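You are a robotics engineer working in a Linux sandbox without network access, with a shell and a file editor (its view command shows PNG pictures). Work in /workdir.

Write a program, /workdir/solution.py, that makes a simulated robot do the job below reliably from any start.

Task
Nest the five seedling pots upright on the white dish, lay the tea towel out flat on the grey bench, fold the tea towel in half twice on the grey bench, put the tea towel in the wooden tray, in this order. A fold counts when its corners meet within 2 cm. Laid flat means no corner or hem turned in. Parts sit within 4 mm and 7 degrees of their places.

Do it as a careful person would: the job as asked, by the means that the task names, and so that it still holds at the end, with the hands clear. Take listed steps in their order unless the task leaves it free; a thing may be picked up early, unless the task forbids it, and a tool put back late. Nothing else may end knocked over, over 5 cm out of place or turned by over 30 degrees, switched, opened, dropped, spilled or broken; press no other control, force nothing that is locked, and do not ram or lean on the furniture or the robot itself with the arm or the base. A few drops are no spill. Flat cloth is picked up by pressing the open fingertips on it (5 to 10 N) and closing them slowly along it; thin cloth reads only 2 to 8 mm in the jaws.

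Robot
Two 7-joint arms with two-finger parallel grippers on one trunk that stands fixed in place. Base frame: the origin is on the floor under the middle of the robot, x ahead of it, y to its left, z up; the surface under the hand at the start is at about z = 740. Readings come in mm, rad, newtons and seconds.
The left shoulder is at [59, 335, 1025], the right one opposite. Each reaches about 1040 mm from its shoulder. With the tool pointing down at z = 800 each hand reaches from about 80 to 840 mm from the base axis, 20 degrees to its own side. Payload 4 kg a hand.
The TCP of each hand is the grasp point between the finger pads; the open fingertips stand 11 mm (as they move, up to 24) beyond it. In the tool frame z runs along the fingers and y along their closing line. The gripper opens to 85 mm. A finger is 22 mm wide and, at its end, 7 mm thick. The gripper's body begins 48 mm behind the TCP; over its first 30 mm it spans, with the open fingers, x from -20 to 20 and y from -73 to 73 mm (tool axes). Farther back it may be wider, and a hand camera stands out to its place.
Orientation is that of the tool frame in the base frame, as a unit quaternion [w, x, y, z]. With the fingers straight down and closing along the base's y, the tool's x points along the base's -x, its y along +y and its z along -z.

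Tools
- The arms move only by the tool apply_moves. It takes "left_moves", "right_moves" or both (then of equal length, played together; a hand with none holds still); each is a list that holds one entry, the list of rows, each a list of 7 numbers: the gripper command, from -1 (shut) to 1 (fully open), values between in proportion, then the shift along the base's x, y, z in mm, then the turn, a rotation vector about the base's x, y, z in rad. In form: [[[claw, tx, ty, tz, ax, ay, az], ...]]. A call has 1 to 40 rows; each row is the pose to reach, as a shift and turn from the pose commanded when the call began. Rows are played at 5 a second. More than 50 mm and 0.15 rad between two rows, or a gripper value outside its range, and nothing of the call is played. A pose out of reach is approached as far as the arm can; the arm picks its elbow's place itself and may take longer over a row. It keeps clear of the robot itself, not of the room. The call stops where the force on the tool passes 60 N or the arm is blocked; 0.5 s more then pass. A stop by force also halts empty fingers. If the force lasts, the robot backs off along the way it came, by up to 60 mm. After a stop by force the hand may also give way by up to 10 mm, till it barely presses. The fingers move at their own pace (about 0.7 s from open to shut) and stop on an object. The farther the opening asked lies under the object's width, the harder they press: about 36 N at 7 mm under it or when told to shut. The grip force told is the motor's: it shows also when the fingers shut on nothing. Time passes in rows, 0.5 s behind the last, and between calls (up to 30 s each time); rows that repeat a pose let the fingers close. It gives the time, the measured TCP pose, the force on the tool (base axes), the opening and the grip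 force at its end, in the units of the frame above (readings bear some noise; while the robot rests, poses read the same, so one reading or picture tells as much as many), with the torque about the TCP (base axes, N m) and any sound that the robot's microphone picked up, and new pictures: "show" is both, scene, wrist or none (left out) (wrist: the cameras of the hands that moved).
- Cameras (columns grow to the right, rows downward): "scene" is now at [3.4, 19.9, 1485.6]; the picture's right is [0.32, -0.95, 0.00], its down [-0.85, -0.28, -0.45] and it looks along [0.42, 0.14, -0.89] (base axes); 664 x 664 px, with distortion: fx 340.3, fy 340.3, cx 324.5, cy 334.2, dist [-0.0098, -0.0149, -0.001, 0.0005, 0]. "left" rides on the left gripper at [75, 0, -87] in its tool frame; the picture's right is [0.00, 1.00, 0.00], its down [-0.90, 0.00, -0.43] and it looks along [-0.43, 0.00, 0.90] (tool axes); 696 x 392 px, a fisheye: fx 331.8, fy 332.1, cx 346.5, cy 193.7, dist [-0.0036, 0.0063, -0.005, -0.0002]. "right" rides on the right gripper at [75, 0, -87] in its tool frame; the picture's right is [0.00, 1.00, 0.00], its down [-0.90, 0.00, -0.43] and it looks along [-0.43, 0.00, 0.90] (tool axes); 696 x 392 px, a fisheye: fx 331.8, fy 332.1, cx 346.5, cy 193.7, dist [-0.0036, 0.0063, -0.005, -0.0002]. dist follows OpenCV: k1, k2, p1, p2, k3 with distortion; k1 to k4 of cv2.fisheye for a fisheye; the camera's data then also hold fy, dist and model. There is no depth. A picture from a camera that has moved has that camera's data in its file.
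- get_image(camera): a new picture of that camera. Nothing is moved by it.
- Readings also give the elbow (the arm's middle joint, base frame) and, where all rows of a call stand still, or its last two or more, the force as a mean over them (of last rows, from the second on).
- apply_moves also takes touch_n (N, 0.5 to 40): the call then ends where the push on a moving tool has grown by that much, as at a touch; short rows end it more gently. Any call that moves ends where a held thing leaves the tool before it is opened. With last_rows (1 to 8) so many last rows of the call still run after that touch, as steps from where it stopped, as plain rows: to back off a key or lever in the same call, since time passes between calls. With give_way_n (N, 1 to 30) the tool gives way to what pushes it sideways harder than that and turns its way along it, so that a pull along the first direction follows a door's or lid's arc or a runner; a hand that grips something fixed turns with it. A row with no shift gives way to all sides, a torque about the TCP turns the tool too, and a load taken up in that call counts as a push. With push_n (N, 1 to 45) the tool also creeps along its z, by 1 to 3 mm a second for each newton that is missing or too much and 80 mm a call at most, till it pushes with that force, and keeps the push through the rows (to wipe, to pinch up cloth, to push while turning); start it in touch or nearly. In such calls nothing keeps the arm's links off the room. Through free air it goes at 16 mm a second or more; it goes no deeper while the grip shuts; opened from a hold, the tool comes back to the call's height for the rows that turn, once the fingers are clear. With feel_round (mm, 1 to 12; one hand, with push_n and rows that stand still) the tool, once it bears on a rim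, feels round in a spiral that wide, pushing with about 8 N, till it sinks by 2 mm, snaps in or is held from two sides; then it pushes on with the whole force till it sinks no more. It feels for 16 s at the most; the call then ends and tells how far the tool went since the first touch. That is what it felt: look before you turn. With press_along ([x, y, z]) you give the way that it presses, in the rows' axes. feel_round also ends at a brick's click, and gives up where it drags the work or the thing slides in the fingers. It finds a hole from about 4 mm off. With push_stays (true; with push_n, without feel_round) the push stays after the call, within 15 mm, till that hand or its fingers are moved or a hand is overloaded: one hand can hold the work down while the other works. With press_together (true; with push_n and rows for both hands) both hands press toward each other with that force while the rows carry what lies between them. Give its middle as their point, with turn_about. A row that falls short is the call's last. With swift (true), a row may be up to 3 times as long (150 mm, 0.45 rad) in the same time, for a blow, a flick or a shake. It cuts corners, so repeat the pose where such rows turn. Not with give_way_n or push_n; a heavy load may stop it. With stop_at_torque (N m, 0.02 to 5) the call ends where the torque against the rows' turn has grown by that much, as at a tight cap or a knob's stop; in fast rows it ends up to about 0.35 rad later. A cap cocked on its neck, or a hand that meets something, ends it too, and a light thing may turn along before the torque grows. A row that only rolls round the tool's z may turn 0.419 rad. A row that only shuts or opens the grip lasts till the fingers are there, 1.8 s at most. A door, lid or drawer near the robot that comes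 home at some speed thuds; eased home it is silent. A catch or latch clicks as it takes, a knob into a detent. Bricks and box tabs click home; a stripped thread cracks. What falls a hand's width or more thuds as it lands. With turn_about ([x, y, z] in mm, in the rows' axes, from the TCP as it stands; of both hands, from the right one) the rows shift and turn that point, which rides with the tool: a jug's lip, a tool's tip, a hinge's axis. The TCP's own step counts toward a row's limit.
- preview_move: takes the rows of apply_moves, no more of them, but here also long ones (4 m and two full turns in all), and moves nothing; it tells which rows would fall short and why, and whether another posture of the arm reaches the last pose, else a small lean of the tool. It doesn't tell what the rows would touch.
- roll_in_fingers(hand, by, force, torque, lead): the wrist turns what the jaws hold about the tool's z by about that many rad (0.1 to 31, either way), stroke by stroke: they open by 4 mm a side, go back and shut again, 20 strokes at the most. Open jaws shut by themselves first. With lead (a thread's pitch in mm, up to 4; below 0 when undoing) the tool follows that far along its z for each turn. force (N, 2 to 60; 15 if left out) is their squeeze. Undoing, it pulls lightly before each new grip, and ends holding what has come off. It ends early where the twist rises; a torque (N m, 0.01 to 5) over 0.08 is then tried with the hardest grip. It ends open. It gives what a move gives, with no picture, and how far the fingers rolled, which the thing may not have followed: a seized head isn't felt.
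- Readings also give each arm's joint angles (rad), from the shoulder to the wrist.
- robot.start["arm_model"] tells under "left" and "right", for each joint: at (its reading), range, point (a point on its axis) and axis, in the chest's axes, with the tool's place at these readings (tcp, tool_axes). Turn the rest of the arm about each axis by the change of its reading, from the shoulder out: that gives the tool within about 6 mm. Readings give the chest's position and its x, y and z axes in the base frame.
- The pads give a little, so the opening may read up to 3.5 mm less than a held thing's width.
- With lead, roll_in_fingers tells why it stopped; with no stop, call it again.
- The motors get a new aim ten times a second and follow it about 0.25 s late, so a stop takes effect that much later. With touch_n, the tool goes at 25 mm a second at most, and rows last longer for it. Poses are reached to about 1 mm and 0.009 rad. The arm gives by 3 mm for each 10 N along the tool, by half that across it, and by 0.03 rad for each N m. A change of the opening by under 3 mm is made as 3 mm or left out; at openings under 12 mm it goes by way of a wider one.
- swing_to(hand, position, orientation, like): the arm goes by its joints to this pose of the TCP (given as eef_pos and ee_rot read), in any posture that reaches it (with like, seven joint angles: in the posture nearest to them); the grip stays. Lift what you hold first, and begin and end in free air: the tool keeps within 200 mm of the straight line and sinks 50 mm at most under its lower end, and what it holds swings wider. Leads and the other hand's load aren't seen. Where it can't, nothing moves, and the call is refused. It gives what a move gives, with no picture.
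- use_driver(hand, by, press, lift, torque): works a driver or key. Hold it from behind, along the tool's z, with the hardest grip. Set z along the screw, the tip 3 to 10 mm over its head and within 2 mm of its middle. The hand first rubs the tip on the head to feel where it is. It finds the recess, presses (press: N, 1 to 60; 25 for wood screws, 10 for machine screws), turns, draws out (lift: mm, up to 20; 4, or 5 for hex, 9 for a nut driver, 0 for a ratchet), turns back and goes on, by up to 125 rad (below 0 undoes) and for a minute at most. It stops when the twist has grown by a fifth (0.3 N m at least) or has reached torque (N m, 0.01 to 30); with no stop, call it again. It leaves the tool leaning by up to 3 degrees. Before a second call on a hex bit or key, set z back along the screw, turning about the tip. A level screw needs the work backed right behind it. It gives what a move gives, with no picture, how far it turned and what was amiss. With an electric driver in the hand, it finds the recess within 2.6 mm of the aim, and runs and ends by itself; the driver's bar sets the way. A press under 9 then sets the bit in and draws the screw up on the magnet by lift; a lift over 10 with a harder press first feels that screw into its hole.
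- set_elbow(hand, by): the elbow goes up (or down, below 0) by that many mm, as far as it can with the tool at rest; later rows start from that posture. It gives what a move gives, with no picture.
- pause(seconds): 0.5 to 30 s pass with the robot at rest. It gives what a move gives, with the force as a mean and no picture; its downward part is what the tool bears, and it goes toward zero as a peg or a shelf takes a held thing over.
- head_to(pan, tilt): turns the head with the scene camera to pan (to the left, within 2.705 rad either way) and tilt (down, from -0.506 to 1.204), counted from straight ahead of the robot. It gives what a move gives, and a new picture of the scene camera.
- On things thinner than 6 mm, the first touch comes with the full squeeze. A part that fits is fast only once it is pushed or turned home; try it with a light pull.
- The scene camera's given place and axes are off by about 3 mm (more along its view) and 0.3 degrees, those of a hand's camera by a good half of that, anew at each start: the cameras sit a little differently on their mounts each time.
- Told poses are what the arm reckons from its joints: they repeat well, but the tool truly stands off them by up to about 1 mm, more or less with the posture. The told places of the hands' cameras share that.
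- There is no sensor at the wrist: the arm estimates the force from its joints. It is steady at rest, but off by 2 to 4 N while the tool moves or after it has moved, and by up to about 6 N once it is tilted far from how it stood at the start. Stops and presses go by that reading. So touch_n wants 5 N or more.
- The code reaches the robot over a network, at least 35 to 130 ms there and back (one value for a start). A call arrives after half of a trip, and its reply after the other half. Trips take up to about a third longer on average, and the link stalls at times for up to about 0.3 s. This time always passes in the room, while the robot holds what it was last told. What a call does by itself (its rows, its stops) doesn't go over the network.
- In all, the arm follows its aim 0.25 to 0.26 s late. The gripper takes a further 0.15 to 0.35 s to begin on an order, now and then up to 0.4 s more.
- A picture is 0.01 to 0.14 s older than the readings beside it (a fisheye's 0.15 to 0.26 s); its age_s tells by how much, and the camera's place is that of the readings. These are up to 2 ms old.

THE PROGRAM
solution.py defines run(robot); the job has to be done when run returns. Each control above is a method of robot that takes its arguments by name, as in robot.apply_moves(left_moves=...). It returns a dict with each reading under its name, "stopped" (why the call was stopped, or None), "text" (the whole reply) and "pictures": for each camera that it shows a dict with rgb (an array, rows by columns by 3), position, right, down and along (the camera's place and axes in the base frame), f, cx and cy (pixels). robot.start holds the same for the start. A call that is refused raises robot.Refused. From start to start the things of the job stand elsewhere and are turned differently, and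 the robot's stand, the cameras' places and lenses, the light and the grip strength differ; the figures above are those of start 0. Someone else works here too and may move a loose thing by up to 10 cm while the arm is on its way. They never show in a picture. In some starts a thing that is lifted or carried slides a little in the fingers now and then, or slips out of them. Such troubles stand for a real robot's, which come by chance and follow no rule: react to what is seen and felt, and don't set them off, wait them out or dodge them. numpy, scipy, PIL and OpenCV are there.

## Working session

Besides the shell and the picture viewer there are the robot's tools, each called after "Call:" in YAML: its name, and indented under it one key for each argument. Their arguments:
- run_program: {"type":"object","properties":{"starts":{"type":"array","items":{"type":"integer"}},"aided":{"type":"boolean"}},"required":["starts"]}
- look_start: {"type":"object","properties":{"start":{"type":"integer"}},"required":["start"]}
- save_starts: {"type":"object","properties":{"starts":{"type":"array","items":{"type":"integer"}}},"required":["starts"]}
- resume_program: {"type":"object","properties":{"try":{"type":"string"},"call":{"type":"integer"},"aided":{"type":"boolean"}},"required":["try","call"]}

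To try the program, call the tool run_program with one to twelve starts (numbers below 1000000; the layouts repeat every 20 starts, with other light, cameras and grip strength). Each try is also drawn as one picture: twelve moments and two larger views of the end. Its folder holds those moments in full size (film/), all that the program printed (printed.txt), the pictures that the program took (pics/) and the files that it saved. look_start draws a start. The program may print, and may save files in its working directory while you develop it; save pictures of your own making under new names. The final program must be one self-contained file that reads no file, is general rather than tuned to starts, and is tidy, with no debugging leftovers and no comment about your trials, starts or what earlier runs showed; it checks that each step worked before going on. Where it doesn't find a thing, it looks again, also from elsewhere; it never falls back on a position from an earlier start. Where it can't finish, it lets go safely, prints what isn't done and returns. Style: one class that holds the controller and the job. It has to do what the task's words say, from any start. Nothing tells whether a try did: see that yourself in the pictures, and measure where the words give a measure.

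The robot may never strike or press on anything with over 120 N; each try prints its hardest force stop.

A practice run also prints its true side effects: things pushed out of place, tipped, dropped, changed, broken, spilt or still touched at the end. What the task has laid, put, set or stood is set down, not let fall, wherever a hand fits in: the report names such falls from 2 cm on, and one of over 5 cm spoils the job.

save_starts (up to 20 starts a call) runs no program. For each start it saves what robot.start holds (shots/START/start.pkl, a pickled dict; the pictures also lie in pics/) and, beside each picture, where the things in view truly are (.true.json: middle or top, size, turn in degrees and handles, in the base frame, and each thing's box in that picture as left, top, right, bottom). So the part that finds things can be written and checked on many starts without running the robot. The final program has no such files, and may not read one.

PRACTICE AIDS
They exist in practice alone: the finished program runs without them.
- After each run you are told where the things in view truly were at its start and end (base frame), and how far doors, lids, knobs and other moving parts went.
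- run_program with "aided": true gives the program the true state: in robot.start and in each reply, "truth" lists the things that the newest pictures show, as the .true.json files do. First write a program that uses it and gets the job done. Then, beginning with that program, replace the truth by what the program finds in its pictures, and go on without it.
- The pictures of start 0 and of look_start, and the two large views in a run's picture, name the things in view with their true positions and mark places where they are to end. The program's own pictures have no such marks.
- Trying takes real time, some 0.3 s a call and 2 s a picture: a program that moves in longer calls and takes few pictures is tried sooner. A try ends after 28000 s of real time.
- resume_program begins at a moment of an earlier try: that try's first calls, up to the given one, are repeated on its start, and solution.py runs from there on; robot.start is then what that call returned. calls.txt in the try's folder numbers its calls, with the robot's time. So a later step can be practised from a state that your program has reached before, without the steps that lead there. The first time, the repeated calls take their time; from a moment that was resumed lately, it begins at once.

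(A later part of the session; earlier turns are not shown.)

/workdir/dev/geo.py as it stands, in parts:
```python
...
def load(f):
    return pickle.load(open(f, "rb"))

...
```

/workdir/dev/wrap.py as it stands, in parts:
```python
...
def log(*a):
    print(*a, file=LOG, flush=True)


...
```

```bash
cd /workdir && sed -n 330,760p dev/main.py
```

```text
        return pose(at, z, yaw, self.lean_for(hand, at, z, heading(yaw), lean), gap)

    def reaching(self, hand, at, z, yaw, lean):
        """A pose that leans further, in line with the arm, where the reach needs it."""
        return pose(at, z, yaw, self.lean_for(hand, at, z, unit(at - SHOULDER[hand]), lean))

    def rise(self, hand, z):
        return pose(z=max(z, self.height(hand)))

    def park(self, *hands):
        self.travel({hand: [self.rise(hand, 930), pose(340 + 100j + 500j * SIDE[hand], 1030, 1.2 * -SIDE[hand], 0, 85)]
                     for hand in hands})

    # The bench

    def survey(self):
        """Finds the bench's front edge, the tray, and how far back the bench is clear beside it."""
        self.now = self.robot.head_to(pan=0.25, tilt=1.0)
        pic = self.look("scene")
        cells = grid(100, 300, -100, 300, 2.0)
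        top = (sample(pic, "light", level(BENCH)(cells)) > -0.5) & (sample(pic, "yellow", level(BENCH)(cells)) < 0.2)
        self.edge = np.median(cells.real[ndimage.binary_opening(top, np.ones((5, 1))).argmax(0), 0])
        cells = grid(self.edge + 5, 900, -450, 750, 2.0)
        points = level(BENCH + 28)(cells)
        red, yellow = sample(pic, "red", points), sample(pic, "yellow", points)
        wood = ndimage.binary_opening((red > 0.17) & (red < 0.5) & (yellow > 0.3) & (yellow < 1.0), np.ones((4, 4)))
        labels, _ = ndimage.label(wood)
        self.tray = None
        for k in np.argsort(-np.bincount(labels.ravel())[1:])[:3]:
            spots = cells[labels == k + 1]
            centre, size, angle = cv2.minAreaRect(np.c_[spots.real, spots.imag].astype(np.float32))
            if 200 < min(size) < 275 and 280 < max(size) < 350:
                axis = heading(np.radians(angle)) * (1 if size[0] > size[1] else 1j)
                self.tray = complex(*centre), axis * np.sign(axis.real), max(size), min(size)
        return pic

    # The pots

    def stack_top(self, count):
        return BENCH + DISH_FLOOR + POT_HEIGHT + POT_PITCH * (count - 1)

    def nest_pots(self, pic):
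        hand = "left"
        pots = find_pots(pic, BENCH + POT_HEIGHT)
        self.travel({hand: [pose(np.mean(pots) + 80 - 40j, 1050, -np.pi / 2, 0)]})
        pic = self.look(hand)
        self.dish, score = find_dish(pic, np.mean(pots), 300)
        pots = find_pots(pic, BENCH + POT_HEIGHT)
        while self.nested < POTS:
            pots.sort(key=lambda p: abs(p - self.dish))
            pot = pots.pop(0)
            yaw = self.take_pot(hand, pot, pots)
            self.set_pot(hand, yaw)
            self.nested += 1
        self.travel({hand: [pose(z=self.stack_top(POTS) + 45)]})
        self.look(hand)

    def take_pot(self, hand, pot, others):
        others = np.array([*others, self.dish])

        def room(yaw):
            fingers = pot + heading(yaw) * np.array([11 + 48j, -11 + 48j, 11 - 48j, -11 - 48j])
            return min(abs(fingers[:, None] - others).min(), POT_RADIUS + 22) - abs(yaw)

        yaw = max(np.linspace(-np.pi / 2, np.pi / 2, 13), key=room)
        rim = BENCH + POT_HEIGHT
        clear = max(rim, self.stack_top(self.nested)) + 25
        self.travel({hand: [self.rise(hand, clear), pose(pot, clear, yaw, 0, 74), pose(z=rim + 35)]})
        pic = self.look(hand)
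        pot = min(find_pots(pic, rim), key=lambda p: abs(p - pot))
        pot, z, share = fit_rim(pic, "red", pot, rim, POT_RADIUS, 1.8)
        self.travel({hand: [pose(pot, rim + 8, yaw, 0)]})
        self.go(hand, pose(pot, rim - 17), step=5, touch_n=8)
        self.go(hand, pose(gap=52))
        return yaw

    def set_pot(self, hand, yaw):
        top = self.stack_top(self.nested) if self.nested else BENCH + DISH_HEIGHT
        carry = max(top, BENCH + POT_HEIGHT) + POT_HEIGHT - 17 + 14
        self.travel({hand: [pose(z=carry), pose(self.dish - 55 * heading(yaw), carry, yaw, 0)]})
        pic = self.look(hand)
        if self.nested:
            self.dish, z, share = fit_rim(pic, "red", self.dish, top, POT_RADIUS, 2.2)
        else:
            self.dish, score = find_dish(pic, self.dish, 120)
            self.dish, z, share = fit_rim(pic, "light", self.dish, top, DISH_RADIUS, 2.6)
        seat = self.stack_top(self.nested + 1) - 17
        self.travel({hand: [pose(self.dish, carry, yaw, 0)]})
        self.go(hand, pose(self.dish, seat - 4, yaw, 0), step=5, touch_n=5)
        self.go(hand, pose(gap=72))
        self.travel({hand: [pose(z=seat + 45)]})

    # Holding cloth

    def press(self, spots, gap, push=9.0, layers=1):
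        """Presses the fingertips on the cloth; spots holds a place, a yaw and a lean for each hand."""
        touch = np.interp(gap, [0, 30, 45, 60, 85], [1.5, 1, -0.5, -3.7, -12]) + BENCH + 2.5 * layers
        self.travel({hand: [self.over(hand, at, touch + z, yaw, gap, lean) for z in (45, 5)]
                     for hand, (at, yaw, lean) in spots.items()})
        self.bear_down(spots, push)

    def bear_down(self, hands, push):
        for _ in range(4):
            self.move({hand: [pose()] for hand in hands}, hold=2, push_n=push)
            if all(self.now[hand + "_contact_force"][2] > push - 3 for hand in hands):
                return

    def pinch(self, spots, gap, push=9.0, **options):
        self.press(spots, gap, push, **options)
        self.move({hand: [pose(gap=0)] for hand in spots}, push_n=push)

    def holds(self, hand):
        return self.opening(hand) > 0.5

    def carry(self, ways, **options):
        self.travel(ways, **options)
        if not all(map(self.holds, ways)):
            raise Trouble("the towel slipped out")

    def pair(self, middle, half, z, lean=0):
        """Poses of both hands side by side, their cameras toward each other."""
        return [self.reaching(hand, middle + 1j * SIDE[hand] * half, z, INWARD[hand], lean) for hand in HANDS]

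    def carry_pairs(self, pairs, **options):
        self.carry(dict(zip(HANDS, zip(*pairs))), **options)

    # Laying the towel flat

    def grab_heap(self, hand):
        cells = grid(self.edge, 760, -450, 700, 3.0)
        spots = cells[sample(self.look("scene"), "blue", level(BENCH + 20)(cells)) > 0.5]
        at = spots[abs(spots - spots.mean()).argmin()]
        yaw = INWARD[hand] / 2
        self.travel({hand: [self.over(hand, at, 950, yaw, 60), self.over(hand, at, 830, yaw)]})
        self.go(hand, pose(z=BENCH - 8), step=5, touch_n=5)
        self.move({hand: [pose(gap=0)]}, push_n=7)
        self.carry({hand: [pose(z=950), pose(z=1150, lean=0.7 * unit(at - SHOULDER[hand]))]}, step=35)

    def take_lowest(self, holder):
        """Hangs the towel from one hand and takes its lowest corner with the other; gives the length between."""
        taker, foot, aim = OTHER[holder], 500 + 0j, 945.0
        high, low = heading(-0.96 * SIDE[holder]), heading(-1.3 * SIDE[taker])
        back = 1j * SIDE[taker] * -low
        view = pose(foot - 130 * low, aim - 30, np.angle(low), 1.45 * low, 85)
        top = 1510.0
        self.carry({holder: [pose(foot, top, np.angle(high), 1.4 * high)]}, step=35)
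        self.travel({taker: [view + pose(-40 * low, 100, 0, 0, 0), view]}, hold=2)
        for _ in range(8):
            first = self.look(taker)
            point = lowest_blue(first, foot, aim + 70)
            if point is not None and point[2] < aim + 25:
                break
            top -= 85 if point is None else point[2] - aim
            self.carry({holder: [pose(z=top)]}, step=30, hold=2)
        else:
            raise Trouble("the towel's lowest corner does not show")
        self.travel({taker: [view + pose(80 * back, 0, 0, 0, 0)]}, hold=1)
        second = self.look(taker)
        other = lowest_blue(second, foot, aim + 70)
        tip, off = crossing([first["position"], second["position"]], [point, other])
        at, z = complex(*tip[:2]), tip[2] + 12
        self.travel({taker: [pose(at - 70 * low, z + 10, lean=1.3 * low), pose(at + 18 * low, z - 5)]}, step=30)
        self.look(taker)
        self.go(taker, pose(gap=0))
        self.look(taker)
        if not self.holds(taker):
            raise Trouble("the corner was missed")
        return np.hypot(abs(self.place(holder) - at), self.height(holder) - z)

    def hand_over(self, holder, length):
        """Brings the lower hand over the upper one, which then lets go."""
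        taker, foot, side = OTHER[holder], 500 + 0j, 1j * SIDE[holder]
        low = self.height(taker)
        inward = heading(-1.3 * SIDE[holder])
        self.carry({holder: [pose(foot + 100 * side, low + 0.85 * length), pose(z=1080, yaw=np.angle(inward), lean=0.9 * inward)],
                    taker: [pose(foot - 60 * side, low + 0.1 * length), pose(z=1080 + 0.6 * length)]}, step=35)
        self.go(holder, pose(gap=85))
        self.travel({holder: [pose(foot + 240 * side, 1090)]})

    def lay_diagonal(self, length):
        """Lays the towel down from two opposite corners, so that the other two stick out; the left hand lets go."""
        half = length / 2 - 8
        y = 1j * (self.dish.imag + 5 - half)

        def both(x, z, left, right):
            return [self.reaching("left", x + y + 1j * half, z, -1.1, -1j * left),
                    self.reaching("right", x + y - 1j * half, z, np.pi / 2, 1j * right)]

        self.carry_pairs([both(540, 1130, 0.6, 0.7)], step=35, hold=2)
        self.look("scene")
        self.carry_pairs([both(590, 1090, 0.5, 0.6), both(460, 1000, 0.4, 0.4), both(350, 900, 0.35, 0.2),
                          both(260, 800, 0.35, 0)], step=28)
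        self.go("left", pose(z=780))
        self.go("left", pose(gap=60))
        self.travel({"left": [pose(self.place("left") + 50j, 850), pose(z=930)]})

    def pinch_peak(self):
        """The left hand pinches the corner that shares a hem with the right hand's."""
        axis = heading(2.18)
        guess = self.place("right") - 1j * axis * 290
        yaw = np.angle(1j * axis)
        self.travel({"left": [self.over("left", guess + 30, 930, yaw, 85)]})
        pic = self.look("left")
        end, axis, quality = find_stripes(pic, level(BENCH + 2), 2, WIDTH, (-51, 60, -30, 60), guess, 130,
                                          2.18 + np.arange(-8, 9) * 0.1)
        if quality < 0.6:
            raise Trouble("no corner sticks out")
        hem = end - axis * (PERIOD - BAND / 2 if self.white_end(pic, end, axis) else BAND / 2)
        self.pinch({"left": (hem + axis * (36 + 16j), yaw + np.angle(1j * axis / heading(yaw)), 0)}, 54)
        self.look("left")
        if not self.holds("left"):
            raise Trouble("the corner was missed")

    def lane(self):
        centre, axis, length, width = self.tray
        tray = centre.imag + abs(axis.imag) * length / 2 + abs(axis.real) * width / 2
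        return 1j * ((tray + self.dish.imag - DISH_RADIUS) / 2 - 5)

    def spread(self):
        """Lays the towel out from two corners of a hem, and lets that hem drop over the bench's front edge."""
        y = self.lane()
        self.carry({hand: [pose(z=self.height(hand) + 90)] for hand in HANDS}, step=30)
        self.carry_pairs([self.pair(430 + y - 40j, 125, 1030, 0.1), self.pair(560 + y - 20j, 125, 1290, 1.0)], step=35)
        wide = self.pair(560 + y - 20j, 175, 1290, 1.0)
        self.move({hand: [end] for hand, end in zip(HANDS, wide)}, step=5, touch_n=5)
        half = abs(self.place("left") - self.place("right")) / 2 - 5
        y += 1j * (WIDTH / 2 - 16 - half)
        self.carry_pairs([self.pair(600 + y, half, 1280, 1.1)], hold=3)
        self.look("scene")
        drop = self.edge - 25
        self.carry_pairs([self.pair(x + y, half, z, lean) for x, z, lean in
                          [(680, 1250, 1.2), (540, 1170, 0.8), (390, 1020, 0.2), (240, 870, -0.4), (drop, 810, -0.7)]], step=28)
        self.look("scene")
        self.carry_pairs([self.pair(drop + y, half, 765, -0.7)], step=20)
        self.move({hand: [pose(gap=50)] for hand in HANDS})
        self.travel({hand: [pose(z=850), pose(self.place(hand) + 150, 900, lean=0)] for hand in HANDS})

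    def slide_flat(self):
        """Draws the far hem back with the fingertips, till the near one has come up over the edge."""
        y = self.lane()
        guess = self.edge + 370 + y
        self.travel({hand: [self.over(hand, guess + 130j * SIDE[hand], 900, INWARD[hand], 85)] for hand in HANDS})
        ends = {}
        for hand in HANDS:
            pic = self.look(hand)
            window = (-51, 110, -30, 90) if hand == "left" else (-51, 110, -90, 30)
            end, axis, quality = find_stripes(pic, level(BENCH + 2), 3, SIDE[hand] * WIDTH, window,
                                              guess + 140j * SIDE[hand], 120, np.pi + np.arange(-6, 7) * 0.07)
            if quality < 0.6:
                raise Trouble("a far corner does not show")
            white = self.white_end(pic, end, axis)
            ends[hand] = end - axis * (PERIOD - BAND / 2 if white else BAND / 2) + axis * (16 + 26j * SIDE[hand])
        self.press({hand: (ends[hand], INWARD[hand], 0) for hand in HANDS}, 0, push=6)
        half = abs(ends["left"] - ends["right"]) / 2 + 1
        far = self.edge + 25 + LENGTH - 16
        ways = {}
        for hand in HANDS:
            goal = far + y + 1j * SIDE[hand] * half
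            ways[hand] = [pose(goal, lean=self.lean_for(hand, goal, BENCH, heading(INWARD[hand])))]
        self.move(ways, step=10, push_n=6)
        self.travel({hand: [pose(z=800)] for hand in HANDS}, step=20)
        return white

    def flatten(self):
        self.grab_heap("left")
        holder = "left"
        for turn in range(5):
            length = self.take_lowest(holder)
            if turn and length > 500:
                break
            self.hand_over(holder, length)
            holder = OTHER[holder]
        self.lay_diagonal(length)
        self.pinch_peak()
        self.spread()
        return self.slide_flat()

    # Folding

    def fold_once(self, far_white):
        y = self.lane()
        middle = self.edge + 25 + LENGTH / 2 + y
        self.travel({hand: [pose(z=900), self.over(hand, middle + 140j * SIDE[hand], 960, INWARD[hand], 85)] for hand in HANDS})
        self.look("scene")
        spots = {}
        for hand in HANDS:
            pic = self.look(hand)
            window = (-30, 475, -30, 90) if hand == "left" else (-30, 475, -90, 30)
            end, axis, quality = find_stripes(pic, level(BENCH + 2), STRIPES, SIDE[hand] * WIDTH, window,
                                              middle + 140j * SIDE[hand], 60, np.pi + np.arange(-6, 7) * 0.03)
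            if quality < 0.6:
                raise Trouble("the towel is not flat")
            along = LENGTH / 2 - (PERIOD - BAND / 2 if far_white else BAND / 2)
            spots[hand] = end + axis * (along + 22j * SIDE[hand]), INWARD[hand] + np.angle(-axis), 0.15j * (hand == "left")
        self.pinch(spots, 50)
        half = abs(spots["left"][0] - spots["right"][0]) / 2
        y = 1j * (spots["left"][0] + spots["right"][0]).imag / 2
        self.carry({hand: [pose(z=BENCH + 100)] for hand in HANDS}, step=20)
        self.carry_pairs([self.pair(middle.real + y, half, 1010), self.pair(590 + y, half, 1005, 0.2)], step=25, hold=3)
        self.look("scene")
        self.carry_pairs([self.pair(x + y, half, z, lean) for x, z, lean in
                          [(560, 985, 0.15), (460, 930, 0), (300, 770, -0.1), (275, 750, -0.2)]], step=20)
        self.move({hand: [pose(gap=40)] for hand in HANDS})
        self.travel({hand: [pose(self.place(hand) - 10, 790), pose(z=850)] for hand in HANDS}, step=25)
        return 275 + LENGTH / 4 - 12 + y

    def in_line(self, middle, half, z, axis):
        """Poses of both hands on a crease that points away from the robot, the left hand farther off."""
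        return [self.reaching(hand, middle + axis * SIDE[hand] * half, z, np.angle(axis), -0.1 * axis * SIDE[hand])
                for hand in HANDS]

    def pinch_line(self, middle, half, axis, gap, push, layers, lean=0):
        self.travel({"left": [pose(middle + axis * (half + 20), 850, np.angle(axis), -0.1 * axis)]})
        self.travel({"right": [pose(middle - axis * (half + 100j), 900, np.angle(axis), 0.1 * axis),
                               pose(middle - axis * half, 850)]})
        self.pinch({hand: (middle + axis * SIDE[hand] * half, np.angle(axis), lean - 0.1 * axis * SIDE[hand])
                    for hand in HANDS}, gap, push, layers=layers)
        self.look("right")
        self.look("left")

    def view_fold(self, middle):
        self.travel({"right": [self.rise("right", 860), pose(330 + 1j * middle.imag - 330j, 920, 0, 0)]})
        self.travel({"left": [self.rise("left", 900), pose(middle + 10, 1010, 0, 0, 85)]})
        self.look("scene")
        return self.look("left")

    def fold_again(self, middle):
        pic = self.view_fold(middle)
        end, axis, quality = find_stripes(pic, level(BENCH + 4), 5, WIDTH, (-20, 217, -30, 370), middle, 80, np.arange(-6, 7) * 0.03)
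        centre = end + axis * (2 * PERIOD + 1j * WIDTH / 2)
        centre += axis * self.fold_shift(centre, axis)
        half = 97
        self.pinch_line(centre, half, axis, self.GAP2, self.PUSH2, 2)
        self.carry({hand: [pose(z=BENCH + 70)] for hand in HANDS}, step=15)
        self.carry_pairs([self.in_line(centre, half, 935, axis), self.in_line(centre - 195j * axis, half, 930, axis)], step=20, hold=3)
        self.look("scene")
        self.carry_pairs([self.in_line(centre + 1j * axis * v, half, z, axis) for v, z in
                          [(-180, 912), (-100, 865), (-10, 775), (10, 754)]], step=16)
        self.move({hand: [pose(gap=40)] for hand in HANDS})
        self.travel({hand: [pose(self.place(hand) + 10j * axis, 790), pose(z=850)] for hand in HANDS}, step=25)
        return centre - 65j * axis, axis

    def stow(self, middle, axis):
        pic = self.view_fold(middle)
        end, axis, quality = find_stripes(pic, level(BENCH + 8), 5, -WIDTH / 2, (-20, 217, -200, 30), middle, 60, np.angle(axis) + np.arange(-6, 7) * 0.03)
        crease = end + axis * 2 * PERIOD
        crease += axis * self.fold_shift(crease, axis)
        half = 95
        grip = crease - 1j * axis * self.INSET
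        self.pinch_line(grip, half, axis, self.GAP3, self.PUSH3, 4, 1j * axis * self.TILT3)
        self.carry_pairs([self.in_line(grip - 15j * axis, half, 800, axis), self.in_line(grip - 80j * axis, half, 900, axis),
                          self.in_line(grip - 80j * axis, half, 965, axis)], step=18)
        centre, axis, length, width = self.tray
        self.carry_pairs([self.in_line(centre - 1j * axis * 125, half, 950, axis)], step=25, hold=3)
        self.look("scene")
        self.carry_pairs([self.in_line(centre + 1j * axis * (v - self.INSET / 2), half, z, axis) for v, z in
                          [(-100, 930), (-15, 875), (70, 785), (85, 762)]], step=16)
        self.move({hand: [pose(gap=36)] for hand in HANDS})
        self.travel({hand: [pose(self.place(hand) + 5j * axis, 800), pose(z=900)] for hand in HANDS}, step=25)
        self.look("right")
        self.park("left")

    def work(self):
        self.park(*HANDS)
        self.nest_pots(self.survey())
        self.park("left")
        far_white = self.flatten()
        self.stow(*self.fold_again(self.fold_once(far_white)))
        self.park(*HANDS)
        self.look("scene")


def run(robot):
    Job(robot).work()
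```

```bash
cd /workdir && cat dev/x1.py dev/wrap.py dev/build.py dev/dry.py dev/sheet.py; ls runs; ls runs/011_start0 | head -80
```

```text
    VAR = [(60, 9, 0, 60, 9, 0.12), (75, 9, 40, 65, 9, 0), (60, 6, 0, 60, 9, 0), (50, 9, 10, 70, 9, 0.1),
           (60, 14, 35, 55, 6, 0), (75, 6, 45, 75, 14, 0)]
    GAP2, PUSH2, INSET, GAP3, PUSH3, TILT3 = (property(lambda s, k=k: s.VAR[s.layout % 6][k]) for k in range(6))

    def white_end(self, pic, end, axis):
        c = self.own[:, 0] + 1j * self.own[:, 1]
        k = abs(c - end).argmin()
        log("      corner", k, rnd((c[k] - end) / axis))
        return k in (1, 2)

    def fold_shift(self, centre, axis):
        c = (self.own[:, 0] + 1j * self.own[:, 1]).mean()
        shift = ((c - centre) / axis).real - LENGTH / 4 + 2
        log("      shift", shift)
        return float(np.clip(shift, -25, 25))


# ---------------------------------------------------------------- development harness
import inspect, json, pickle, time, traceback

LAYOUTS = @LAYOUTS@
T0 = time.time()
LOG = open("log.txt", "w")


def rnd(v):
    if isinstance(v, (tuple, list)):
        return "(" + ", ".join(rnd(x) for x in v) + ")"
    if isinstance(v, np.ndarray):
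        return rnd(v.tolist()) if v.ndim else rnd(v.item())
    if isinstance(v, complex):
        return f"{v.real:.1f}{v.imag:+.1f}j" if abs(v) > 1.01 or v == 0 else f"<{np.degrees(np.angle(v)):.1f}"
    if isinstance(v, (float, np.floating)):
        return f"{v:.2f}" if abs(v) < 10 else f"{v:.1f}"
    return str(v)[:60]


def log(*a):
    print(*a, file=LOG, flush=True)


def traced(f):
    def g(*a, **k):
        out = f(*a, **k)
        log("     ", f.__name__, "->", rnd(out))
        return out
    return g


for _n in @TRACED@:
    if _n in globals():
        globals()[_n] = traced(globals()[_n])


def where():
    skip = ("where", "play", "move", "go", "travel", "carry", "carry_pairs", "look", "g", "<dictcomp>", "<listcomp>", "<genexpr>")
    f = inspect.currentframe()
    while f.f_code.co_name in skip:
        f = f.f_back
    return f"{f.f_code.co_name}_{f.f_lineno}"


class Dev(Job):
    def __init__(self, robot):
        super().__init__(robot)
        self.layout = LAYOUTS.get(tuple(robot.start["left_eef_pos"][:2]), -1)
        self.shots, self.calls, self.truth = 0, 0, []

    def play(self, rows, options):
        ok = super().play(rows, options)
        s = self.now
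        log(f"{s['time_s']:.0f}s/{time.time()-T0:.0f} {where()}", *[
            f"| {h[0]} {rnd(self.place(h))} z{self.height(h):.1f} F{s[h+'_contact_force']} gap {s[h+'_finger_gap']} gf {s[h+'_finger_force']:.0f}"
            + (f" MISS {self.miss({h: rows[-1][h]}):.0f}" if self.miss({h: rows[-1][h]}) > 8 and not options else "")
            for h in rows[0]], ("STOP " + s["stopped"][:90]) if s["stopped"] else "")
        return ok

    def look(self, camera):
        r = self.robot.get_image(camera=camera)
        pic = r["pictures"][camera]
        self.shots += 1
        self.truth = r.get("truth") or []
        name = f"s{self.shots:03d}_{where()}_{camera}"
        keep = {k: v for k, v in self.now.items() if k not in ("pictures", "text", "arm_model", "truth")}
        pickle.dump({"pic": pic, "truth": self.truth, "state": keep}, open(name + ".pkl", "wb"))
        t = [t for t in self.truth if t["name"] == "tea towel"]
        if t:
            self.own = np.array(t[0]["own_corners"])
        log("   ", name, *([np.array(t[0]["own_corners"]).astype(int).tolist(), "open", t[0].get("lies_open")] if t and "pot" not in name else []))
        return with_layers(pic)

@EXTRA@

def run(robot):
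    job = Dev(robot)
    try:
        job.work()
    except Exception:
        log(traceback.format_exc())
        print(traceback.format_exc()[-300:])
        job.look("scene")
import sys,pickle
L={tuple(pickle.load(open(f'/workdir/shots/{s}/start.pkl','rb'))['left_eef_pos'][:2]):s for s in range(20)}
extra=open('/workdir/dev/'+sys.argv[1]).read() if len(sys.argv)>1 else ''
w=open('/workdir/dev/wrap.py').read().replace('@LAYOUTS@',repr(L)).replace('@EXTRA@',extra).replace('@TRACED@',repr(['fit_rim','find_dish','find_pots','find_stripes','lowest_blue','crossing','hem_step','stripe_faults']))
src=open('/workdir/dev/main.py').read()+w
compile(src,'s','exec'); open('/workdir/solution.py','w').write(src)
"""Kinematic dry run with stubbed vision: catches Python errors, reach problems and arm clashes."""
import sys,json,pickle,inspect; sys.path.insert(0,'dev')
import numpy as np, main, geo
from main import *
def seg(a,b,c,d):
    t=np.linspace(0,1,12)[:,None]; return np.linalg.norm((a+t*(b-a))[:,None]-(c+t*(d-c))[None],axis=2).min()
class Fake:
    class Refused(Exception): pass
    def __init__(s,S):
        s.start=S; s.q={h:np.array(S[h+'_joint angles']) for h in HANDS}; s.gap={h:85 for h in HANDS}; s.t=0; s.said={}
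        s.cmd={h:geo.fk(h,s.q[h])[:2] for h in HANDS}; s.start=dict(S,**s.read())
    def read(s):
        o={'stopped':None,'time_s':s.t}
        for h in HANDS:
            P,R=s.cmd[h]; x,y,z,w=Rotation.from_matrix(R).as_quat()
            o.update({h+'_eef_pos':P,h+'_ee_rot':[w,x,y,z],h+'_finger_gap':max(3,s.gap[h]),h+'_contact_force':[0,0,9]})
        return o
    def say(s,kind,v):
        f=[x for x in inspect.stack() if x.function not in ('say','apply_moves','play','move','go','travel','carry','carry_pairs')][0]
        k=(f.function,f.lineno,kind); s.said[k]=max(s.said.get(k,-1e9),round(v,2))
    def apply_moves(s,left_moves=None,right_moves=None,**k):
        mv={h:m[0] for h,m in zip(HANDS,(left_moves,right_moves)) if m}
        base=dict(s.cmd); n=len(list(mv.values())[0]); assert n<=40
        for h,m in mv.items():
            m=np.array([[0]*7]+m); assert np.linalg.norm(np.diff(m[:,1:4],axis=0),axis=1).max()<=50
            r=Rotation.from_rotvec(m[:,4:]); assert (r[1:]*r[:-1].inv()).magnitude().max()<=0.15
        for i in range(n):
            for h,m in mv.items():
                p=base[h][0]+m[i][1:4]; r=Rotation.from_rotvec(m[i][4:])*Rotation.from_matrix(base[h][1])
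                q=s.q[h].copy(); q[2]*=0.9
                s.q[h],e,er=geo.ik(h,p,r,q,40); s.cmd[h]=p,r.as_matrix(); s.gap[h]=(m[i][0]+1)*42.5
                if e>2 or er>0.02: s.say(h+' short',e+100*er)
            C={}
            for h in HANDS:
                P,R,pts,_=geo.fk(h,s.q[h])
                C[h]=[(pts[1],pts[3],50),(pts[3],pts[5],47),(pts[5],P-R[:,2]*100,47),(P-R[:,2]*100,P+R[:,2]*15,22),(P-R[:,2]*110+R[:,0]*30,P-R[:,2]*100+R[:,0]*80,28),(P-R[:,2]*150,P-R[:,2]*150-R[:,0]*55,28)]
            d=min(seg(a,b,c,e)-r1-r2 for a,b,r1 in C['left'] for c,e,r2 in C['right'])
            if d<40: s.say('clash',-d)
            for h in HANDS:
                d=min(seg(a,b,np.array([3,10,740.]),np.array([3,20,1520.]))-r-50 for a,b,r in C[h])
                if d<40: s.say('trunk',-d)
                if s.stack is not None:
                    d=min(seg(a,b,s.stack-[0,0,100],s.stack)-r-29 for a,b,r in C[h])
                    if d<30: s.say('stack',-d)
        s.t+=n*.2+.5
        return s.read()
    stack=None
    def head_to(s,**k): return s.read()
    def get_image(s,camera): return s.start
def go(n):
    S=pickle.load(open(f'shots/{n}/start.pkl','rb'))
    T=json.load(open(f'shots/{n}/pics/000_left.true.json'))['things']+json.load(open(f'shots/{n}/pics/000_scene.true.json'))['things']
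    pots=list({complex(*t['centre'][:2]) for t in T if t['name']=='seedling pot'}); dish=[complex(*t['centre'][:2]) for t in T if t['name']=='white dish'][0]
    main.find_pots=lambda pic,z:list(pots); main.find_dish=lambda *a:(dish,1); main.fit_rim=lambda pic,l,g,z,*a:(g,z,1)
    def fs(pic,plane,count,width,window,guess,reach,angles):
        ax=heading(np.mean(angles)); return guess-ax*complex(window[0]+window[1],window[2]+window[3])/2,ax,1
    main.find_stripes=fs; main.lowest_blue=lambda pic,foot,top:np.array([500,0,950.]); main.crossing=lambda e,p:(p[0],0)
    R=Fake(S)
    class D(Job):
        GAP2=GAP3=60; PUSH2=PUSH3=9; INSET=20; TILT3=0
        def white_end(s,*a): return False
        def fold_shift(s,*a): return 0
        def flatten(s): R.stack=np.array([dish.real,dish.imag,850]); return Job.flatten(s)
    D(R).work()
    print(n,'time',round(R.t)); 
    for k,v in R.said.items(): print('   ',k,v)
for n in sys.argv[1:]: go(int(n))
import sys, glob, cv2, numpy as np, os
# sheet.py out cols scale files...
out, cols, scale = sys.argv[1], int(sys.argv[2]), float(sys.argv[3])
ims = []
for f in sys.argv[4:]:
    if f.endswith('.pkl'):
        import pickle
        im = pickle.load(open(f, 'rb'))['pic']['rgb'][:, :, ::-1].copy()
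    else:
        im = cv2.imread(f)
    im = cv2.resize(im, None, fx=scale, fy=scale, interpolation=cv2.INTER_AREA if scale < 1 else cv2.INTER_CUBIC)
    cv2.putText(im, os.path.basename(f)[:-4], (4, 14), 0, 0.5, (0, 0, 255), 1)
    ims.append(im)
rows = []
for i in range(0, len(ims), cols):
    r = ims[i:i + cols]
    h = max(a.shape[0] for a in r)
    rows.append(np.hstack([np.pad(a, ((0, h - a.shape[0]), (0, 0), (0, 0))) for a in r]))
w = max(r.shape[1] for r in rows)
cv2.imwrite(out, np.vstack([np.pad(r, ((0, 0), (0, w - r.shape[1]), (0, 0))) for r in rows]))
002_start0
003_start0
004_start0
005_start0
005_start9
006_start9
007_start0
008_start0
009_start0
010_start0
010_start10
010_start18
010_start2
010_start3
010_start4
010_start5
010_start7
011_start0
011_start1
011_start2
011_start3
011_start4
011_start5
calls.txt
film
film.png
log.txt
pics
printed.txt
s001_survey_348_scene.pkl
s002_nest_pots_375_left.pkl
s003_take_pot_398_left.pkl
s004_set_pot_410_left.pkl
s005_take_pot_398_left.pkl
s006_set_pot_410_left.pkl
s007_take_pot_398_left.pkl
s008_set_pot_410_left.pkl
s009_take_pot_398_left.pkl
s010_set_pot_410_left.pkl
s011_take_pot_398_left.pkl
s012_set_pot_410_left.pkl
s013_nest_pots_385_left.pkl
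s014_grab_heap_460_scene.pkl
s015_take_lowest_478_right.pkl
s016_take_lowest_478_right.pkl
s017_take_lowest_478_right.pkl
s018_take_lowest_478_right.pkl
s019_take_lowest_478_right.pkl
s020_take_lowest_487_right.pkl
s021_take_lowest_492_right.pkl
s022_take_lowest_494_right.pkl
s023_take_lowest_478_left.pkl
s024_take_lowest_478_left.pkl
s025_take_lowest_487_left.pkl
s026_take_lowest_492_left.pkl
s027_take_lowest_494_left.pkl
s028_lay_diagonal_519_scene.pkl
s029_run_804_scene.pkl
solution.py
```

```bash
cd /workdir && for s in 0 2; do echo "== $s"; sed -n '/grab_heap/,$p' runs/011_start$s/log.txt | cut -c1-230 | head -70; done
```

```text
== 0
    s014_grab_heap_460_scene [[466, 305, 741], [388, 156, 743], [527, 67, 741], [435, 152, 816]] open 0.2
92s/155 grab_heap_463 | l 447.7+138.0j z829.2 F[0.6, 1.1, -0.3] gap 60.0 gf 0 
96s/168 grab_heap_464 | l 448.9+137.8j z740.1 F[0.6, -1.0, 0.8] gap 60.0 gf 0 STOP stopped in row 20 (left hand): the force on the tool changed by as much as was asked; the 
99s/185 grab_heap_465 | l 450.5+138.8j z745.4 F[2.6, 1.7, 7.4] gap 6.7 gf 20 
102s/206 grab_heap_466 | l 448.0+138.4j z1146.2 F[-0.8, 0.6, -1.6] gap 6.4 gf 18 
105s/228 take_lowest_475 | l 500.0-0.0j z1510.4 F[0.4, 1.1, -1.4] gap 6.4 gf 18 
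110s/253 take_lowest_476 | r 465.5-125.1j z914.8 F[1.3, -2.5, 1.8] gap 85.3 gf 0 
    s015_take_lowest_478_right [[482, 32, 1283], [514, -71, 1293], [472, -75, 1382], [476, 36, 1508]] open 0.08
      lowest_blue -> None
112s/262 take_lowest_483 | l 500.4-0.3j z1424.7 F[0.8, 1.2, 1.0] gap 6.4 gf 18 
    s016_take_lowest_478_right [[482, 34, 1198], [513, -72, 1208], [471, -75, 1296], [476, 36, 1423]] open 0.08
      lowest_blue -> None
113s/271 take_lowest_483 | l 500.1-0.2j z1341.0 F[-0.6, 0.8, 0.5] gap 6.4 gf 19 
    s017_take_lowest_478_right [[477, 38, 1115], [511, -70, 1124], [470, -74, 1213], [476, 36, 1340]] open 0.08
      lowest_blue -> None
115s/280 take_lowest_483 | l 500.2-0.1j z1254.3 F[-0.8, -0.5, -0.5] gap 6.4 gf 18 
    s018_take_lowest_478_right [[476, 39, 1029], [511, -69, 1037], [470, -74, 1126], [476, 36, 1253]] open 0.08
      lowest_blue -> None
116s/289 take_lowest_483 | l 500.0+0.1j z1170.7 F[1.2, 1.7, 1.6] gap 6.4 gf 18 
    s019_take_lowest_478_right [[476, 39, 945], [512, -68, 953], [470, -74, 1042], [476, 36, 1169]] open 0.08
      lowest_blue -> (477.7, 6.06, 958.5)
118s/300 take_lowest_486 | r 387.4-104.6j z915.8 F[1.1, -2.5, 1.0] gap 85.3 gf 0 
    s020_take_lowest_487_right [[476, 39, 945], [511, -69, 953], [470, -74, 1042], [476, 36, 1169]] open 0.08
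      lowest_blue -> (472.7, 18.9, 957.0)
      crossing -> ((483.3, 39.8, 952.3), 0.26)
120s/313 take_lowest_491 | r 488.7+58.9j z959.0 F[1.4, -2.7, 1.7] gap 85.3 gf 0 
    s021_take_lowest_492_right [[479, 42, 945], [557, -1, 978], [490, -23, 1037], [476, 36, 1169]] open 0.07
126s/341 take_lowest_493 | r 488.5+57.7j z958.9 F[1.2, -2.0, 1.4] gap 2.3 gf 7 
    s022_take_lowest_494_right [[486, 50, 948], [546, -12, 964], [489, -24, 1037], [476, 36, 1169]] open 0.07
129s/366 hand_over_504 | l 500.0+98.5j z1081.2 F[0.0, -3.1, 4.3] gap 5.2 gf 36 | r 498.5-58.0j z1205.1 F[-0.3, 0.4, -3.8] gap 2.3 gf 6 
132s/375 hand_over_506 | l 499.7+98.5j z1081.1 F[0.2, 1.7, -1.1] gap 85.3 gf 0 
133s/381 hand_over_507 | l 500.7+241.7j z1088.2 F[-0.1, 1.1, -0.3] gap 85.3 gf 0 
135s/387 take_lowest_475 | r 500.1-0.1j z1510.1 F[0.8, -3.0, 0.9] gap 2.3 gf 7 
138s/393 take_lowest_476 | l 465.3+124.7j z915.2 F[1.2, 1.1, 0.3] gap 85.3 gf 0 
    s023_take_lowest_478_left [[491, -14, 1507], [525, 62, 1093], [466, 80, 962], [457, 11, 1238]] open 0.07
      lowest_blue -> (464.0, -10.0, 990.0)
140s/399 take_lowest_483 | r 500.2-0.5j z1465.6 F[0.6, -2.1, 0.5] gap 2.3 gf 7 
    s024_take_lowest_478_left [[491, -14, 1463], [525, 59, 1048], [467, 76, 917], [457, 9, 1193]] open 0.07
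      lowest_blue -> (467.2, -9.16, 925.5)
141s/405 take_lowest_486 | l 387.3+105.0j z915.8 F[1.0, 1.5, -0.8] gap 85.3 gf 0 
    s025_take_lowest_487_left [[491, -14, 1463], [530, 56, 1048], [470, 75, 917], [456, 8, 1193]] open 0.07
      lowest_blue -> (500.7, 0.46, 922.5)
      crossing -> ((458.2, 61.6, 948.2), 0.98)
143s/411 take_lowest_491 | l 463.6+43.2j z954.6 F[1.1, 2.4, -0.9] gap 85.3 gf 0 
    s026_take_lowest_492_left [[491, -14, 1463], [526, 57, 1047], [474, 58, 915], [454, 1, 1194]] open 0.06
149s/426 take_lowest_493 | l 463.6+43.5j z954.8 F[1.2, 2.5, -0.9] gap 2.9 gf 5 
    s027_take_lowest_494_left [[491, -14, 1463], [523, 58, 1048], [462, 69, 918], [457, 3, 1193]] open 0.06
154s/444 lay_diagonal_518 | l 539.3+509.5j z1128.8 F[-0.1, 0.5, -1.4] gap 3.2 gf 6 | r 539.8+15.6j z1129.8 F[0.1, -0.7, -0.3] gap 2.3 gf 6 
    s028_lay_diagonal_519_scene [[540, 1, 1138], [593, 395, 889], [524, 549, 1118], [543, 181, 886]] open 0.18
155s/449 lay_diagonal_520 | l 539.3+509.3j z1128.7 F[0.0, 0.8, -2.1] gap 3.2 gf 5 MISS 431 | r 556.7+14.9j z1117.4 F[-0.3, -0.6, 0.6] gap 2.3 gf 6 MISS 434 
Traceback (most recent call last):
  File "solution.py", line 800, in run
    job.work()
    ~~~~~~~~^^
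  File "solution.py", line 696, in work
    far_white = self.flatten()
  File "solution.py", line 602, in flatten
    self.lay_diagonal(length)
    ~~~~~~~~~~~~~~~~~^^^^^^^^
  File "solution.py", line 520, in lay_diagonal
    self.carry_pairs([both(590, 1090, 0.5, 0.6), both(460, 1000, 0.4, 0.4), both(350, 900, 0.35, 0.2),
    ~~~~~~~~~~~~~~~~^^^^^^^^^^^^^^^^^^^^^^^^^^^^^^^^^^^^^^^^^^^^^^^^^^^^^^^^^^^^^^^^^^^^^^^^^^^^^^^^^^
  File "solution.py", line 454, in carry_pairs
    self.carry(dict(zip(HANDS, zip(*pairs))), **options)
    ~~~~~~~~~~^^^^^^^^^^^^^^^^^^^^^^^^^^^^^^^^^^^^^^^^^^
  File "solution.py", line 445, in carry
    self.travel(ways, **options)
    ~~~~~~~~~~~^^^^^^^^^^^^^^^^^
== 2
    s014_grab_heap_460_scene [[466, 305, 741], [388, 156, 743], [527, 67, 741], [435, 152, 816]] open 0.2
100s/151 grab_heap_463 | l 449.1+137.8j z829.2 F[-0.1, -0.2, -0.3] gap 59.2 gf 0 
104s/163 grab_heap_464 | l 449.5+138.3j z740.6 F[0.1, 1.3, 0.5] gap 59.2 gf 0 STOP stopped in row 20 (left hand): the force on the tool changed by as much as was asked; the 
107s/177 grab_heap_465 | l 451.5+138.3j z745.3 F[2.0, 1.4, 5.8] gap 6.8 gf 22 
110s/197 grab_heap_466 | l 448.8+138.9j z1146.2 F[-0.1, -0.5, -0.7] gap 6.5 gf 20 
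113s/216 take_lowest_475 | l 500.8-0.7j z1510.0 F[0.5, 0.1, -0.2] gap 6.5 gf 20 
118s/243 take_lowest_476 | r 465.5-125.1j z914.8 F[1.1, 0.7, 0.6] gap 85.2 gf 0 
    s015_take_lowest_478_right [[463, 46, 1288], [516, -27, 1386], [521, -65, 1401], [475, 38, 1508]] open 0.08
      lowest_blue -> None
120s/254 take_lowest_483 | l 500.7-0.2j z1425.0 F[0.5, -0.1, 1.3] gap 6.5 gf 20 
    s016_take_lowest_478_right [[464, 47, 1204], [516, -27, 1300], [520, -64, 1316], [475, 38, 1424]] open 0.08
      lowest_blue -> None
122s/264 take_lowest_483 | l 500.6-0.5j z1339.8 F[0.4, -0.3, 1.2] gap 6.5 gf 20 
    s017_take_lowest_478_right [[463, 47, 1120], [516, -27, 1215], [519, -64, 1231], [475, 38, 1339]] open 0.08
      lowest_blue -> None
124s/274 take_lowest_483 | l 500.2-0.4j z1255.1 F[2.0, -0.4, 0.1] gap 6.5 gf 20 
    s018_take_lowest_478_right [[463, 48, 1035], [516, -27, 1130], [519, -64, 1146], [475, 38, 1254]] open 0.08
      lowest_blue -> None
126s/284 take_lowest_483 | l 501.0-0.9j z1169.7 F[0.7, -0.3, 1.4] gap 6.5 gf 20 
    s019_take_lowest_478_right [[464, 47, 949], [517, -27, 1045], [518, -63, 1060], [476, 38, 1169]] open 0.08
      lowest_blue -> (467.3, 9.08, 958.5)
127s/295 take_lowest_486 | r 388.3-104.4j z915.5 F[1.2, 0.1, 0.3] gap 85.2 gf 0 
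    s020_take_lowest_487_right [[463, 46, 949], [517, -27, 1045], [518, -64, 1060], [476, 38, 1169]] open 0.08
      lowest_blue -> (463.0, 25.4, 955.5)
      crossing -> ((471.8, 45.0, 951.5), 0.11)
130s/308 take_lowest_491 | r 476.1+63.3j z958.4 F[0.6, 0.1, 1.8] gap 85.2 gf 0 
    s021_take_lowest_492_right [[463, 47, 950], [514, -27, 1044], [524, -67, 1061], [476, 38, 1169]] open 0.07
136s/336 take_lowest_493 | r 476.1+63.4j z958.4 F[0.7, 0.3, 1.8] gap 2.0 gf 10 
    s022_take_lowest_494_right [[473, 55, 953], [514, -26, 1044], [523, -67, 1061], [476, 38, 1169]] open 0.07
140s/365 hand_over_504 | l 499.6+98.8j z1082.3 F[0.7, -4.1, 4.0] gap 5.3 gf 34 | r 499.2-58.2j z1206.8 F[0.6, 4.5, -4.6] gap 2.0 gf 10 
142s/374 hand_over_506 | l 499.4+99.1j z1081.8 F[0.2, 0.8, 0.0] gap 85.2 gf 0 
143s/377 hand_over_507 | l 499.2+241.4j z1088.8 F[0.4, -0.1, 0.5] gap 85.2 gf 0 
146s/384 take_lowest_475 | r 500.0+0.4j z1510.8 F[1.3, -0.4, -0.2] gap 2.0 gf 10 
148s/390 take_lowest_476 | l 465.7+125.3j z915.2 F[0.8, 1.3, 1.2] gap 85.2 gf 0 
    s023_take_lowest_478_left [[492, -10, 1507], [546, 79, 1094], [449, 33, 961], [460, -4, 1233]] open 0.07
      lowest_blue -> None
150s/395 take_lowest_483 | r 500.4-0.6j z1425.3 F[0.9, 0.6, 0.2] gap 2.0 gf 10 
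    s024_take_lowest_478_left [[493, -10, 1422], [559, 66, 1008], [449, 37, 876], [456, 0, 1149]] open 0.07
      lowest_blue -> (445.0, -15.1, 900.0)
152s/401 take_lowest_486 | l 387.9+104.6j z915.6 F[1.1, 1.6, 0.5] gap 85.2 gf 0 
    s025_take_lowest_487_left [[492, -10, 1422], [565, 62, 1008], [450, 38, 876], [455, 0, 1149]] open 0.07
      lowest_blue -> (468.9, -21.4, 891.0)
      crossing -> ((443.6, 30.8, 918.4), 1.24)
154s/407 take_lowest_491 | l 448.9+12.4j z925.0 F[0.3, 1.5, 0.6] gap 85.2 gf 0 
    s026_take_lowest_492_left [[492, -10, 1422], [543, 58, 1005], [455, 10, 874], [456, -13, 1149]] open 0.07
156s/413 take_lowest_493 | l 448.7+13.3j z924.8 F[0.4, 0.9, 0.3] gap 2.4 gf 35 
    s027_take_lowest_494_left [[492, -10, 1422], [519, 76, 1006], [446, -1, 876], [458, -19, 1148]] open 0.07
160s/429 hand_over_504 | r 500.1-99.9j z1079.5 F[1.0, -0.1, 0.2] gap 2.0 gf 10 | l 499.4+59.4j z1378.8 F[1.1, -0.8, -0.4] gap 2.4 gf 35 
162s/433 hand_over_506 | r 500.2-99.9j z1079.4 F[1.2, -0.5, 0.3] gap 85.2 gf 0 
163s/439 hand_over_507 | r 499.1-240.6j z1090.5 F[1.2, -0.8, 0.4] gap 85.2 gf 0 
165s/447 take_lowest_475 | l 500.4+1.2j z1510.7 F[1.5, 0.7, 0.1] gap 2.4 gf 34 
168s/456 take_lowest_476 | r 465.0-125.1j z915.0 F[-0.3, -0.1, 0.5] gap 85.2 gf 0 
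    s028_take_lowest_478_right [[489, -116, 1037], [505, 46, 1288], [505, -20, 1463], [442, 23, 1103]] open 0.09
      lowest_blue -> None
169s/462 take_lowest_483 | l 500.0-0.2j z1425.3 F[1.2, 0.4, 0.3] gap 2.4 gf 35 
    s029_take_lowest_478_right [[489, -116, 952], [504, 45, 1203], [505, -20, 1378], [440, 24, 1018]] open 0.09
      lowest_blue -> (540.1, -11.3, 900.0)
171s/467 take_lowest_486 | r 388.6-104.0j z915.1 F[1.4, 0.9, 0.5] gap 85.2 gf 0 
    s030_take_lowest_487_right [[488, -114, 952], [505, 46, 1203], [505, -20, 1378], [440, 24, 1018]] open 0.09
      lowest_blue -> (573.3, -50.3, 915.0)
      crossing -> ((492.8, -108.2, 947.7), 0.79)
173s/474 take_lowest_491 | r 498.3-91.2j z954.7 F[0.3, -0.3, 0.5] gap 85.2 gf 0 
    s031_take_lowest_492_right [[488, -114, 952], [505, 46, 1203], [505, -20, 1378], [440, 24, 1018]] open 0.09
176s/481 take_lowest_493 | r 498.1-90.8j z954.2 F[0.0, 0.8, 0.7] gap 1.5 gf 35 
    s032_take_lowest_494_right [[490, -118, 955], [506, 44, 1203], [505, -20, 1378], [440, 21, 1018]] open 0.08
180s/497 hand_over_504 | l 500.0+99.5j z1079.9 F[1.1, 0.0, 0.9] gap 2.4 gf 34 | r 499.2-60.1j z1366.6 F[1.4, 0.6, -0.8] gap 1.5 gf 35 
182s/501 hand_over_506 | l 500.1+99.8j z1079.9 F[1.0, 0.0, 1.0] gap 85.2 gf 0 
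183s/504 hand_over_507 | l 499.2+241.0j z1089.7 F[0.2, 0.2, 0.5] gap 85.2 gf 0 
185s/508 take_lowest_475 | r 500.4+0.4j z1510.7 F[1.1, -0.3, 0.2] gap 1.5 gf 34 
188s/513 take_lowest_476 | l 465.2+124.1j z914.4 F[0.8, 1.0, 0.7] gap 85.2 gf 0 
```

```bash
cd /workdir && python dev/sheet.py viz/a.png 3 0.75 runs/011_start0/s019* runs/011_start0/s020* runs/011_start0/s021* runs/011_start0/s024* runs/011_start0/s025* runs/011_start0/s026* runs/011_start2/s0{19,20,21,24,25,26}*
```

```text
(no output)
```

View /workdir/viz/a.png

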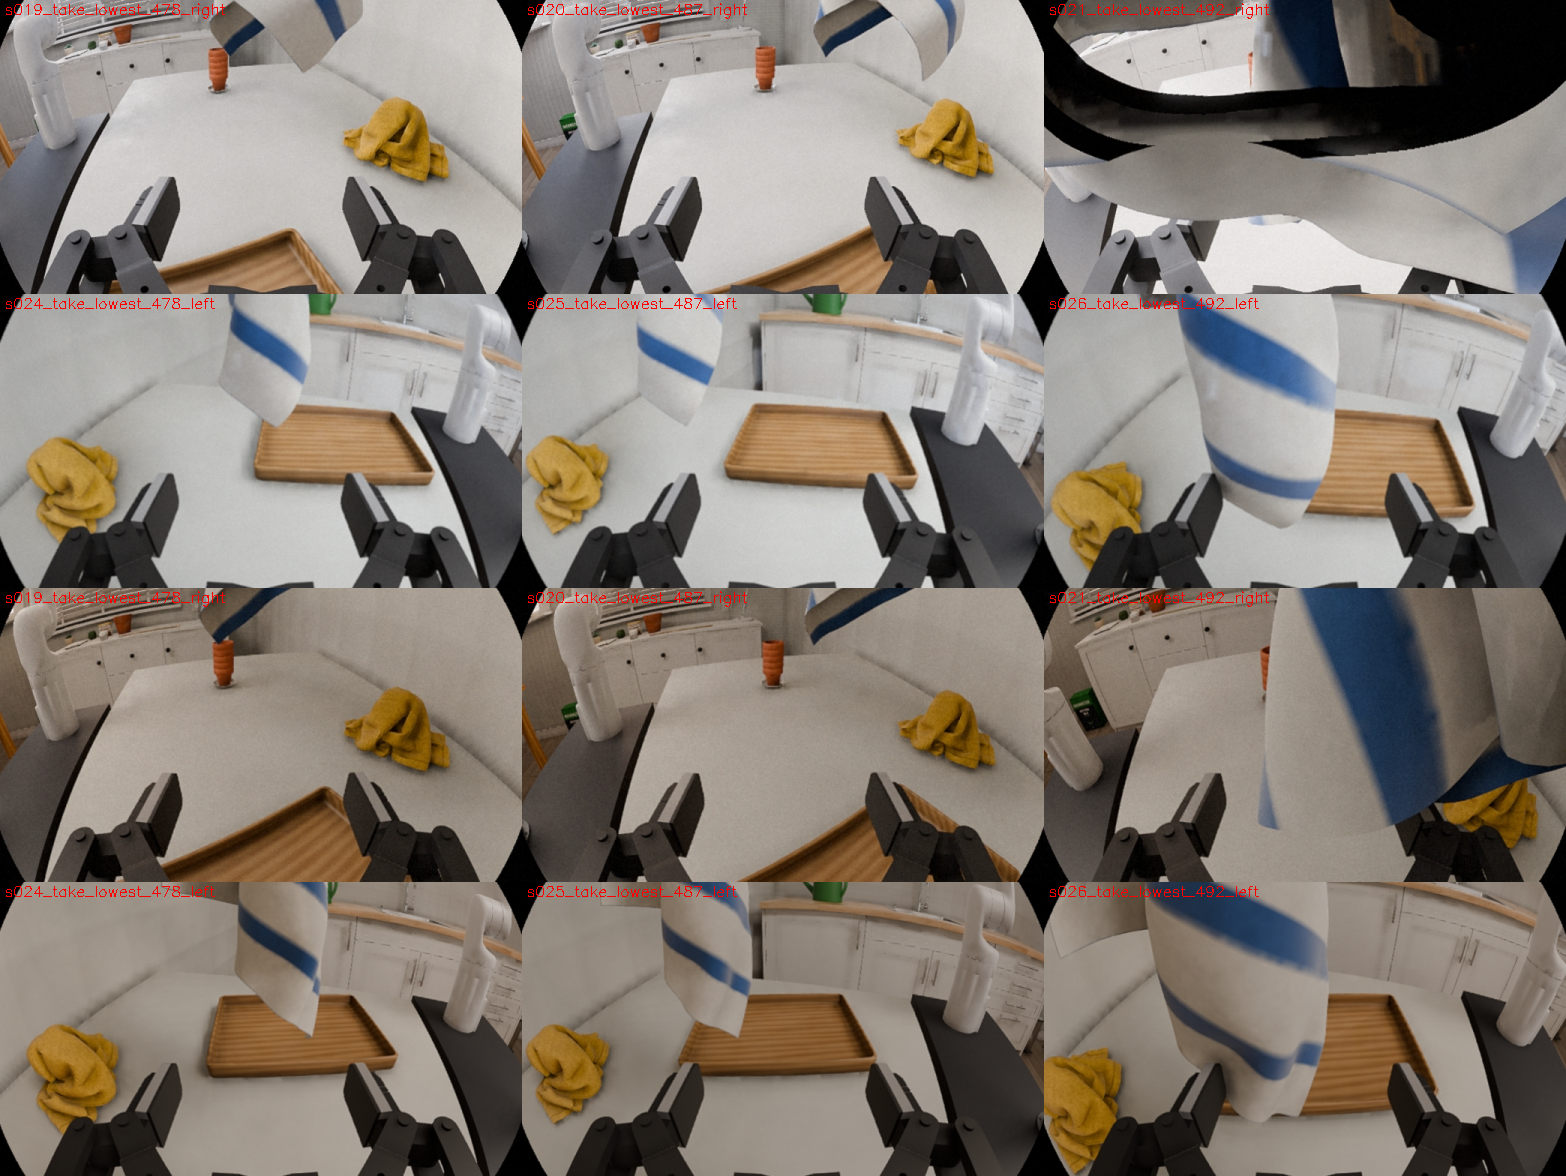

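```bash
cd /workdir && cat > dev/t_diff.py <<'EOF'
import sys,glob,pickle; sys.path.insert(0,'dev')
import numpy as np, cv2
from main import *
ims=[]
for s in range(6):
    fs=sorted(glob.glob(f'runs/011_start{s}/s*take_lowest_4[78]*.pkl'))
    D=[pickle.load(open(f,'rb')) for f in fs]
    for i in range(1,len(fs)-1):
        if '_478_' in fs[i-1] and '_478_' in fs[i] and '_487_' in fs[i+1]:
            a,b=[cv2.GaussianBlur(D[k]['pic']['rgb'].astype(np.float32),(0,0),1.2)+4 for k in (i-1,i)]
            d=np.log(b/a); d-=np.median(d.reshape(-1,3),0)
            v=np.clip(128+d*128/0.15,0,255).astype(np.uint8)
            ims.append(np.vstack([D[i]['pic']['rgb'][:220,170:520],v[:220,170:520]])[:,:,::-1])
print(len(ims))
while len(ims)%5: ims.append(ims[0]*0)
cv2.imwrite('viz/a.png',np.vstack([np.hstack(ims[i:i+5]) for i in range(0,len(ims),5)]))
EOF
python dev/t_diff.py
```

```text
18
```

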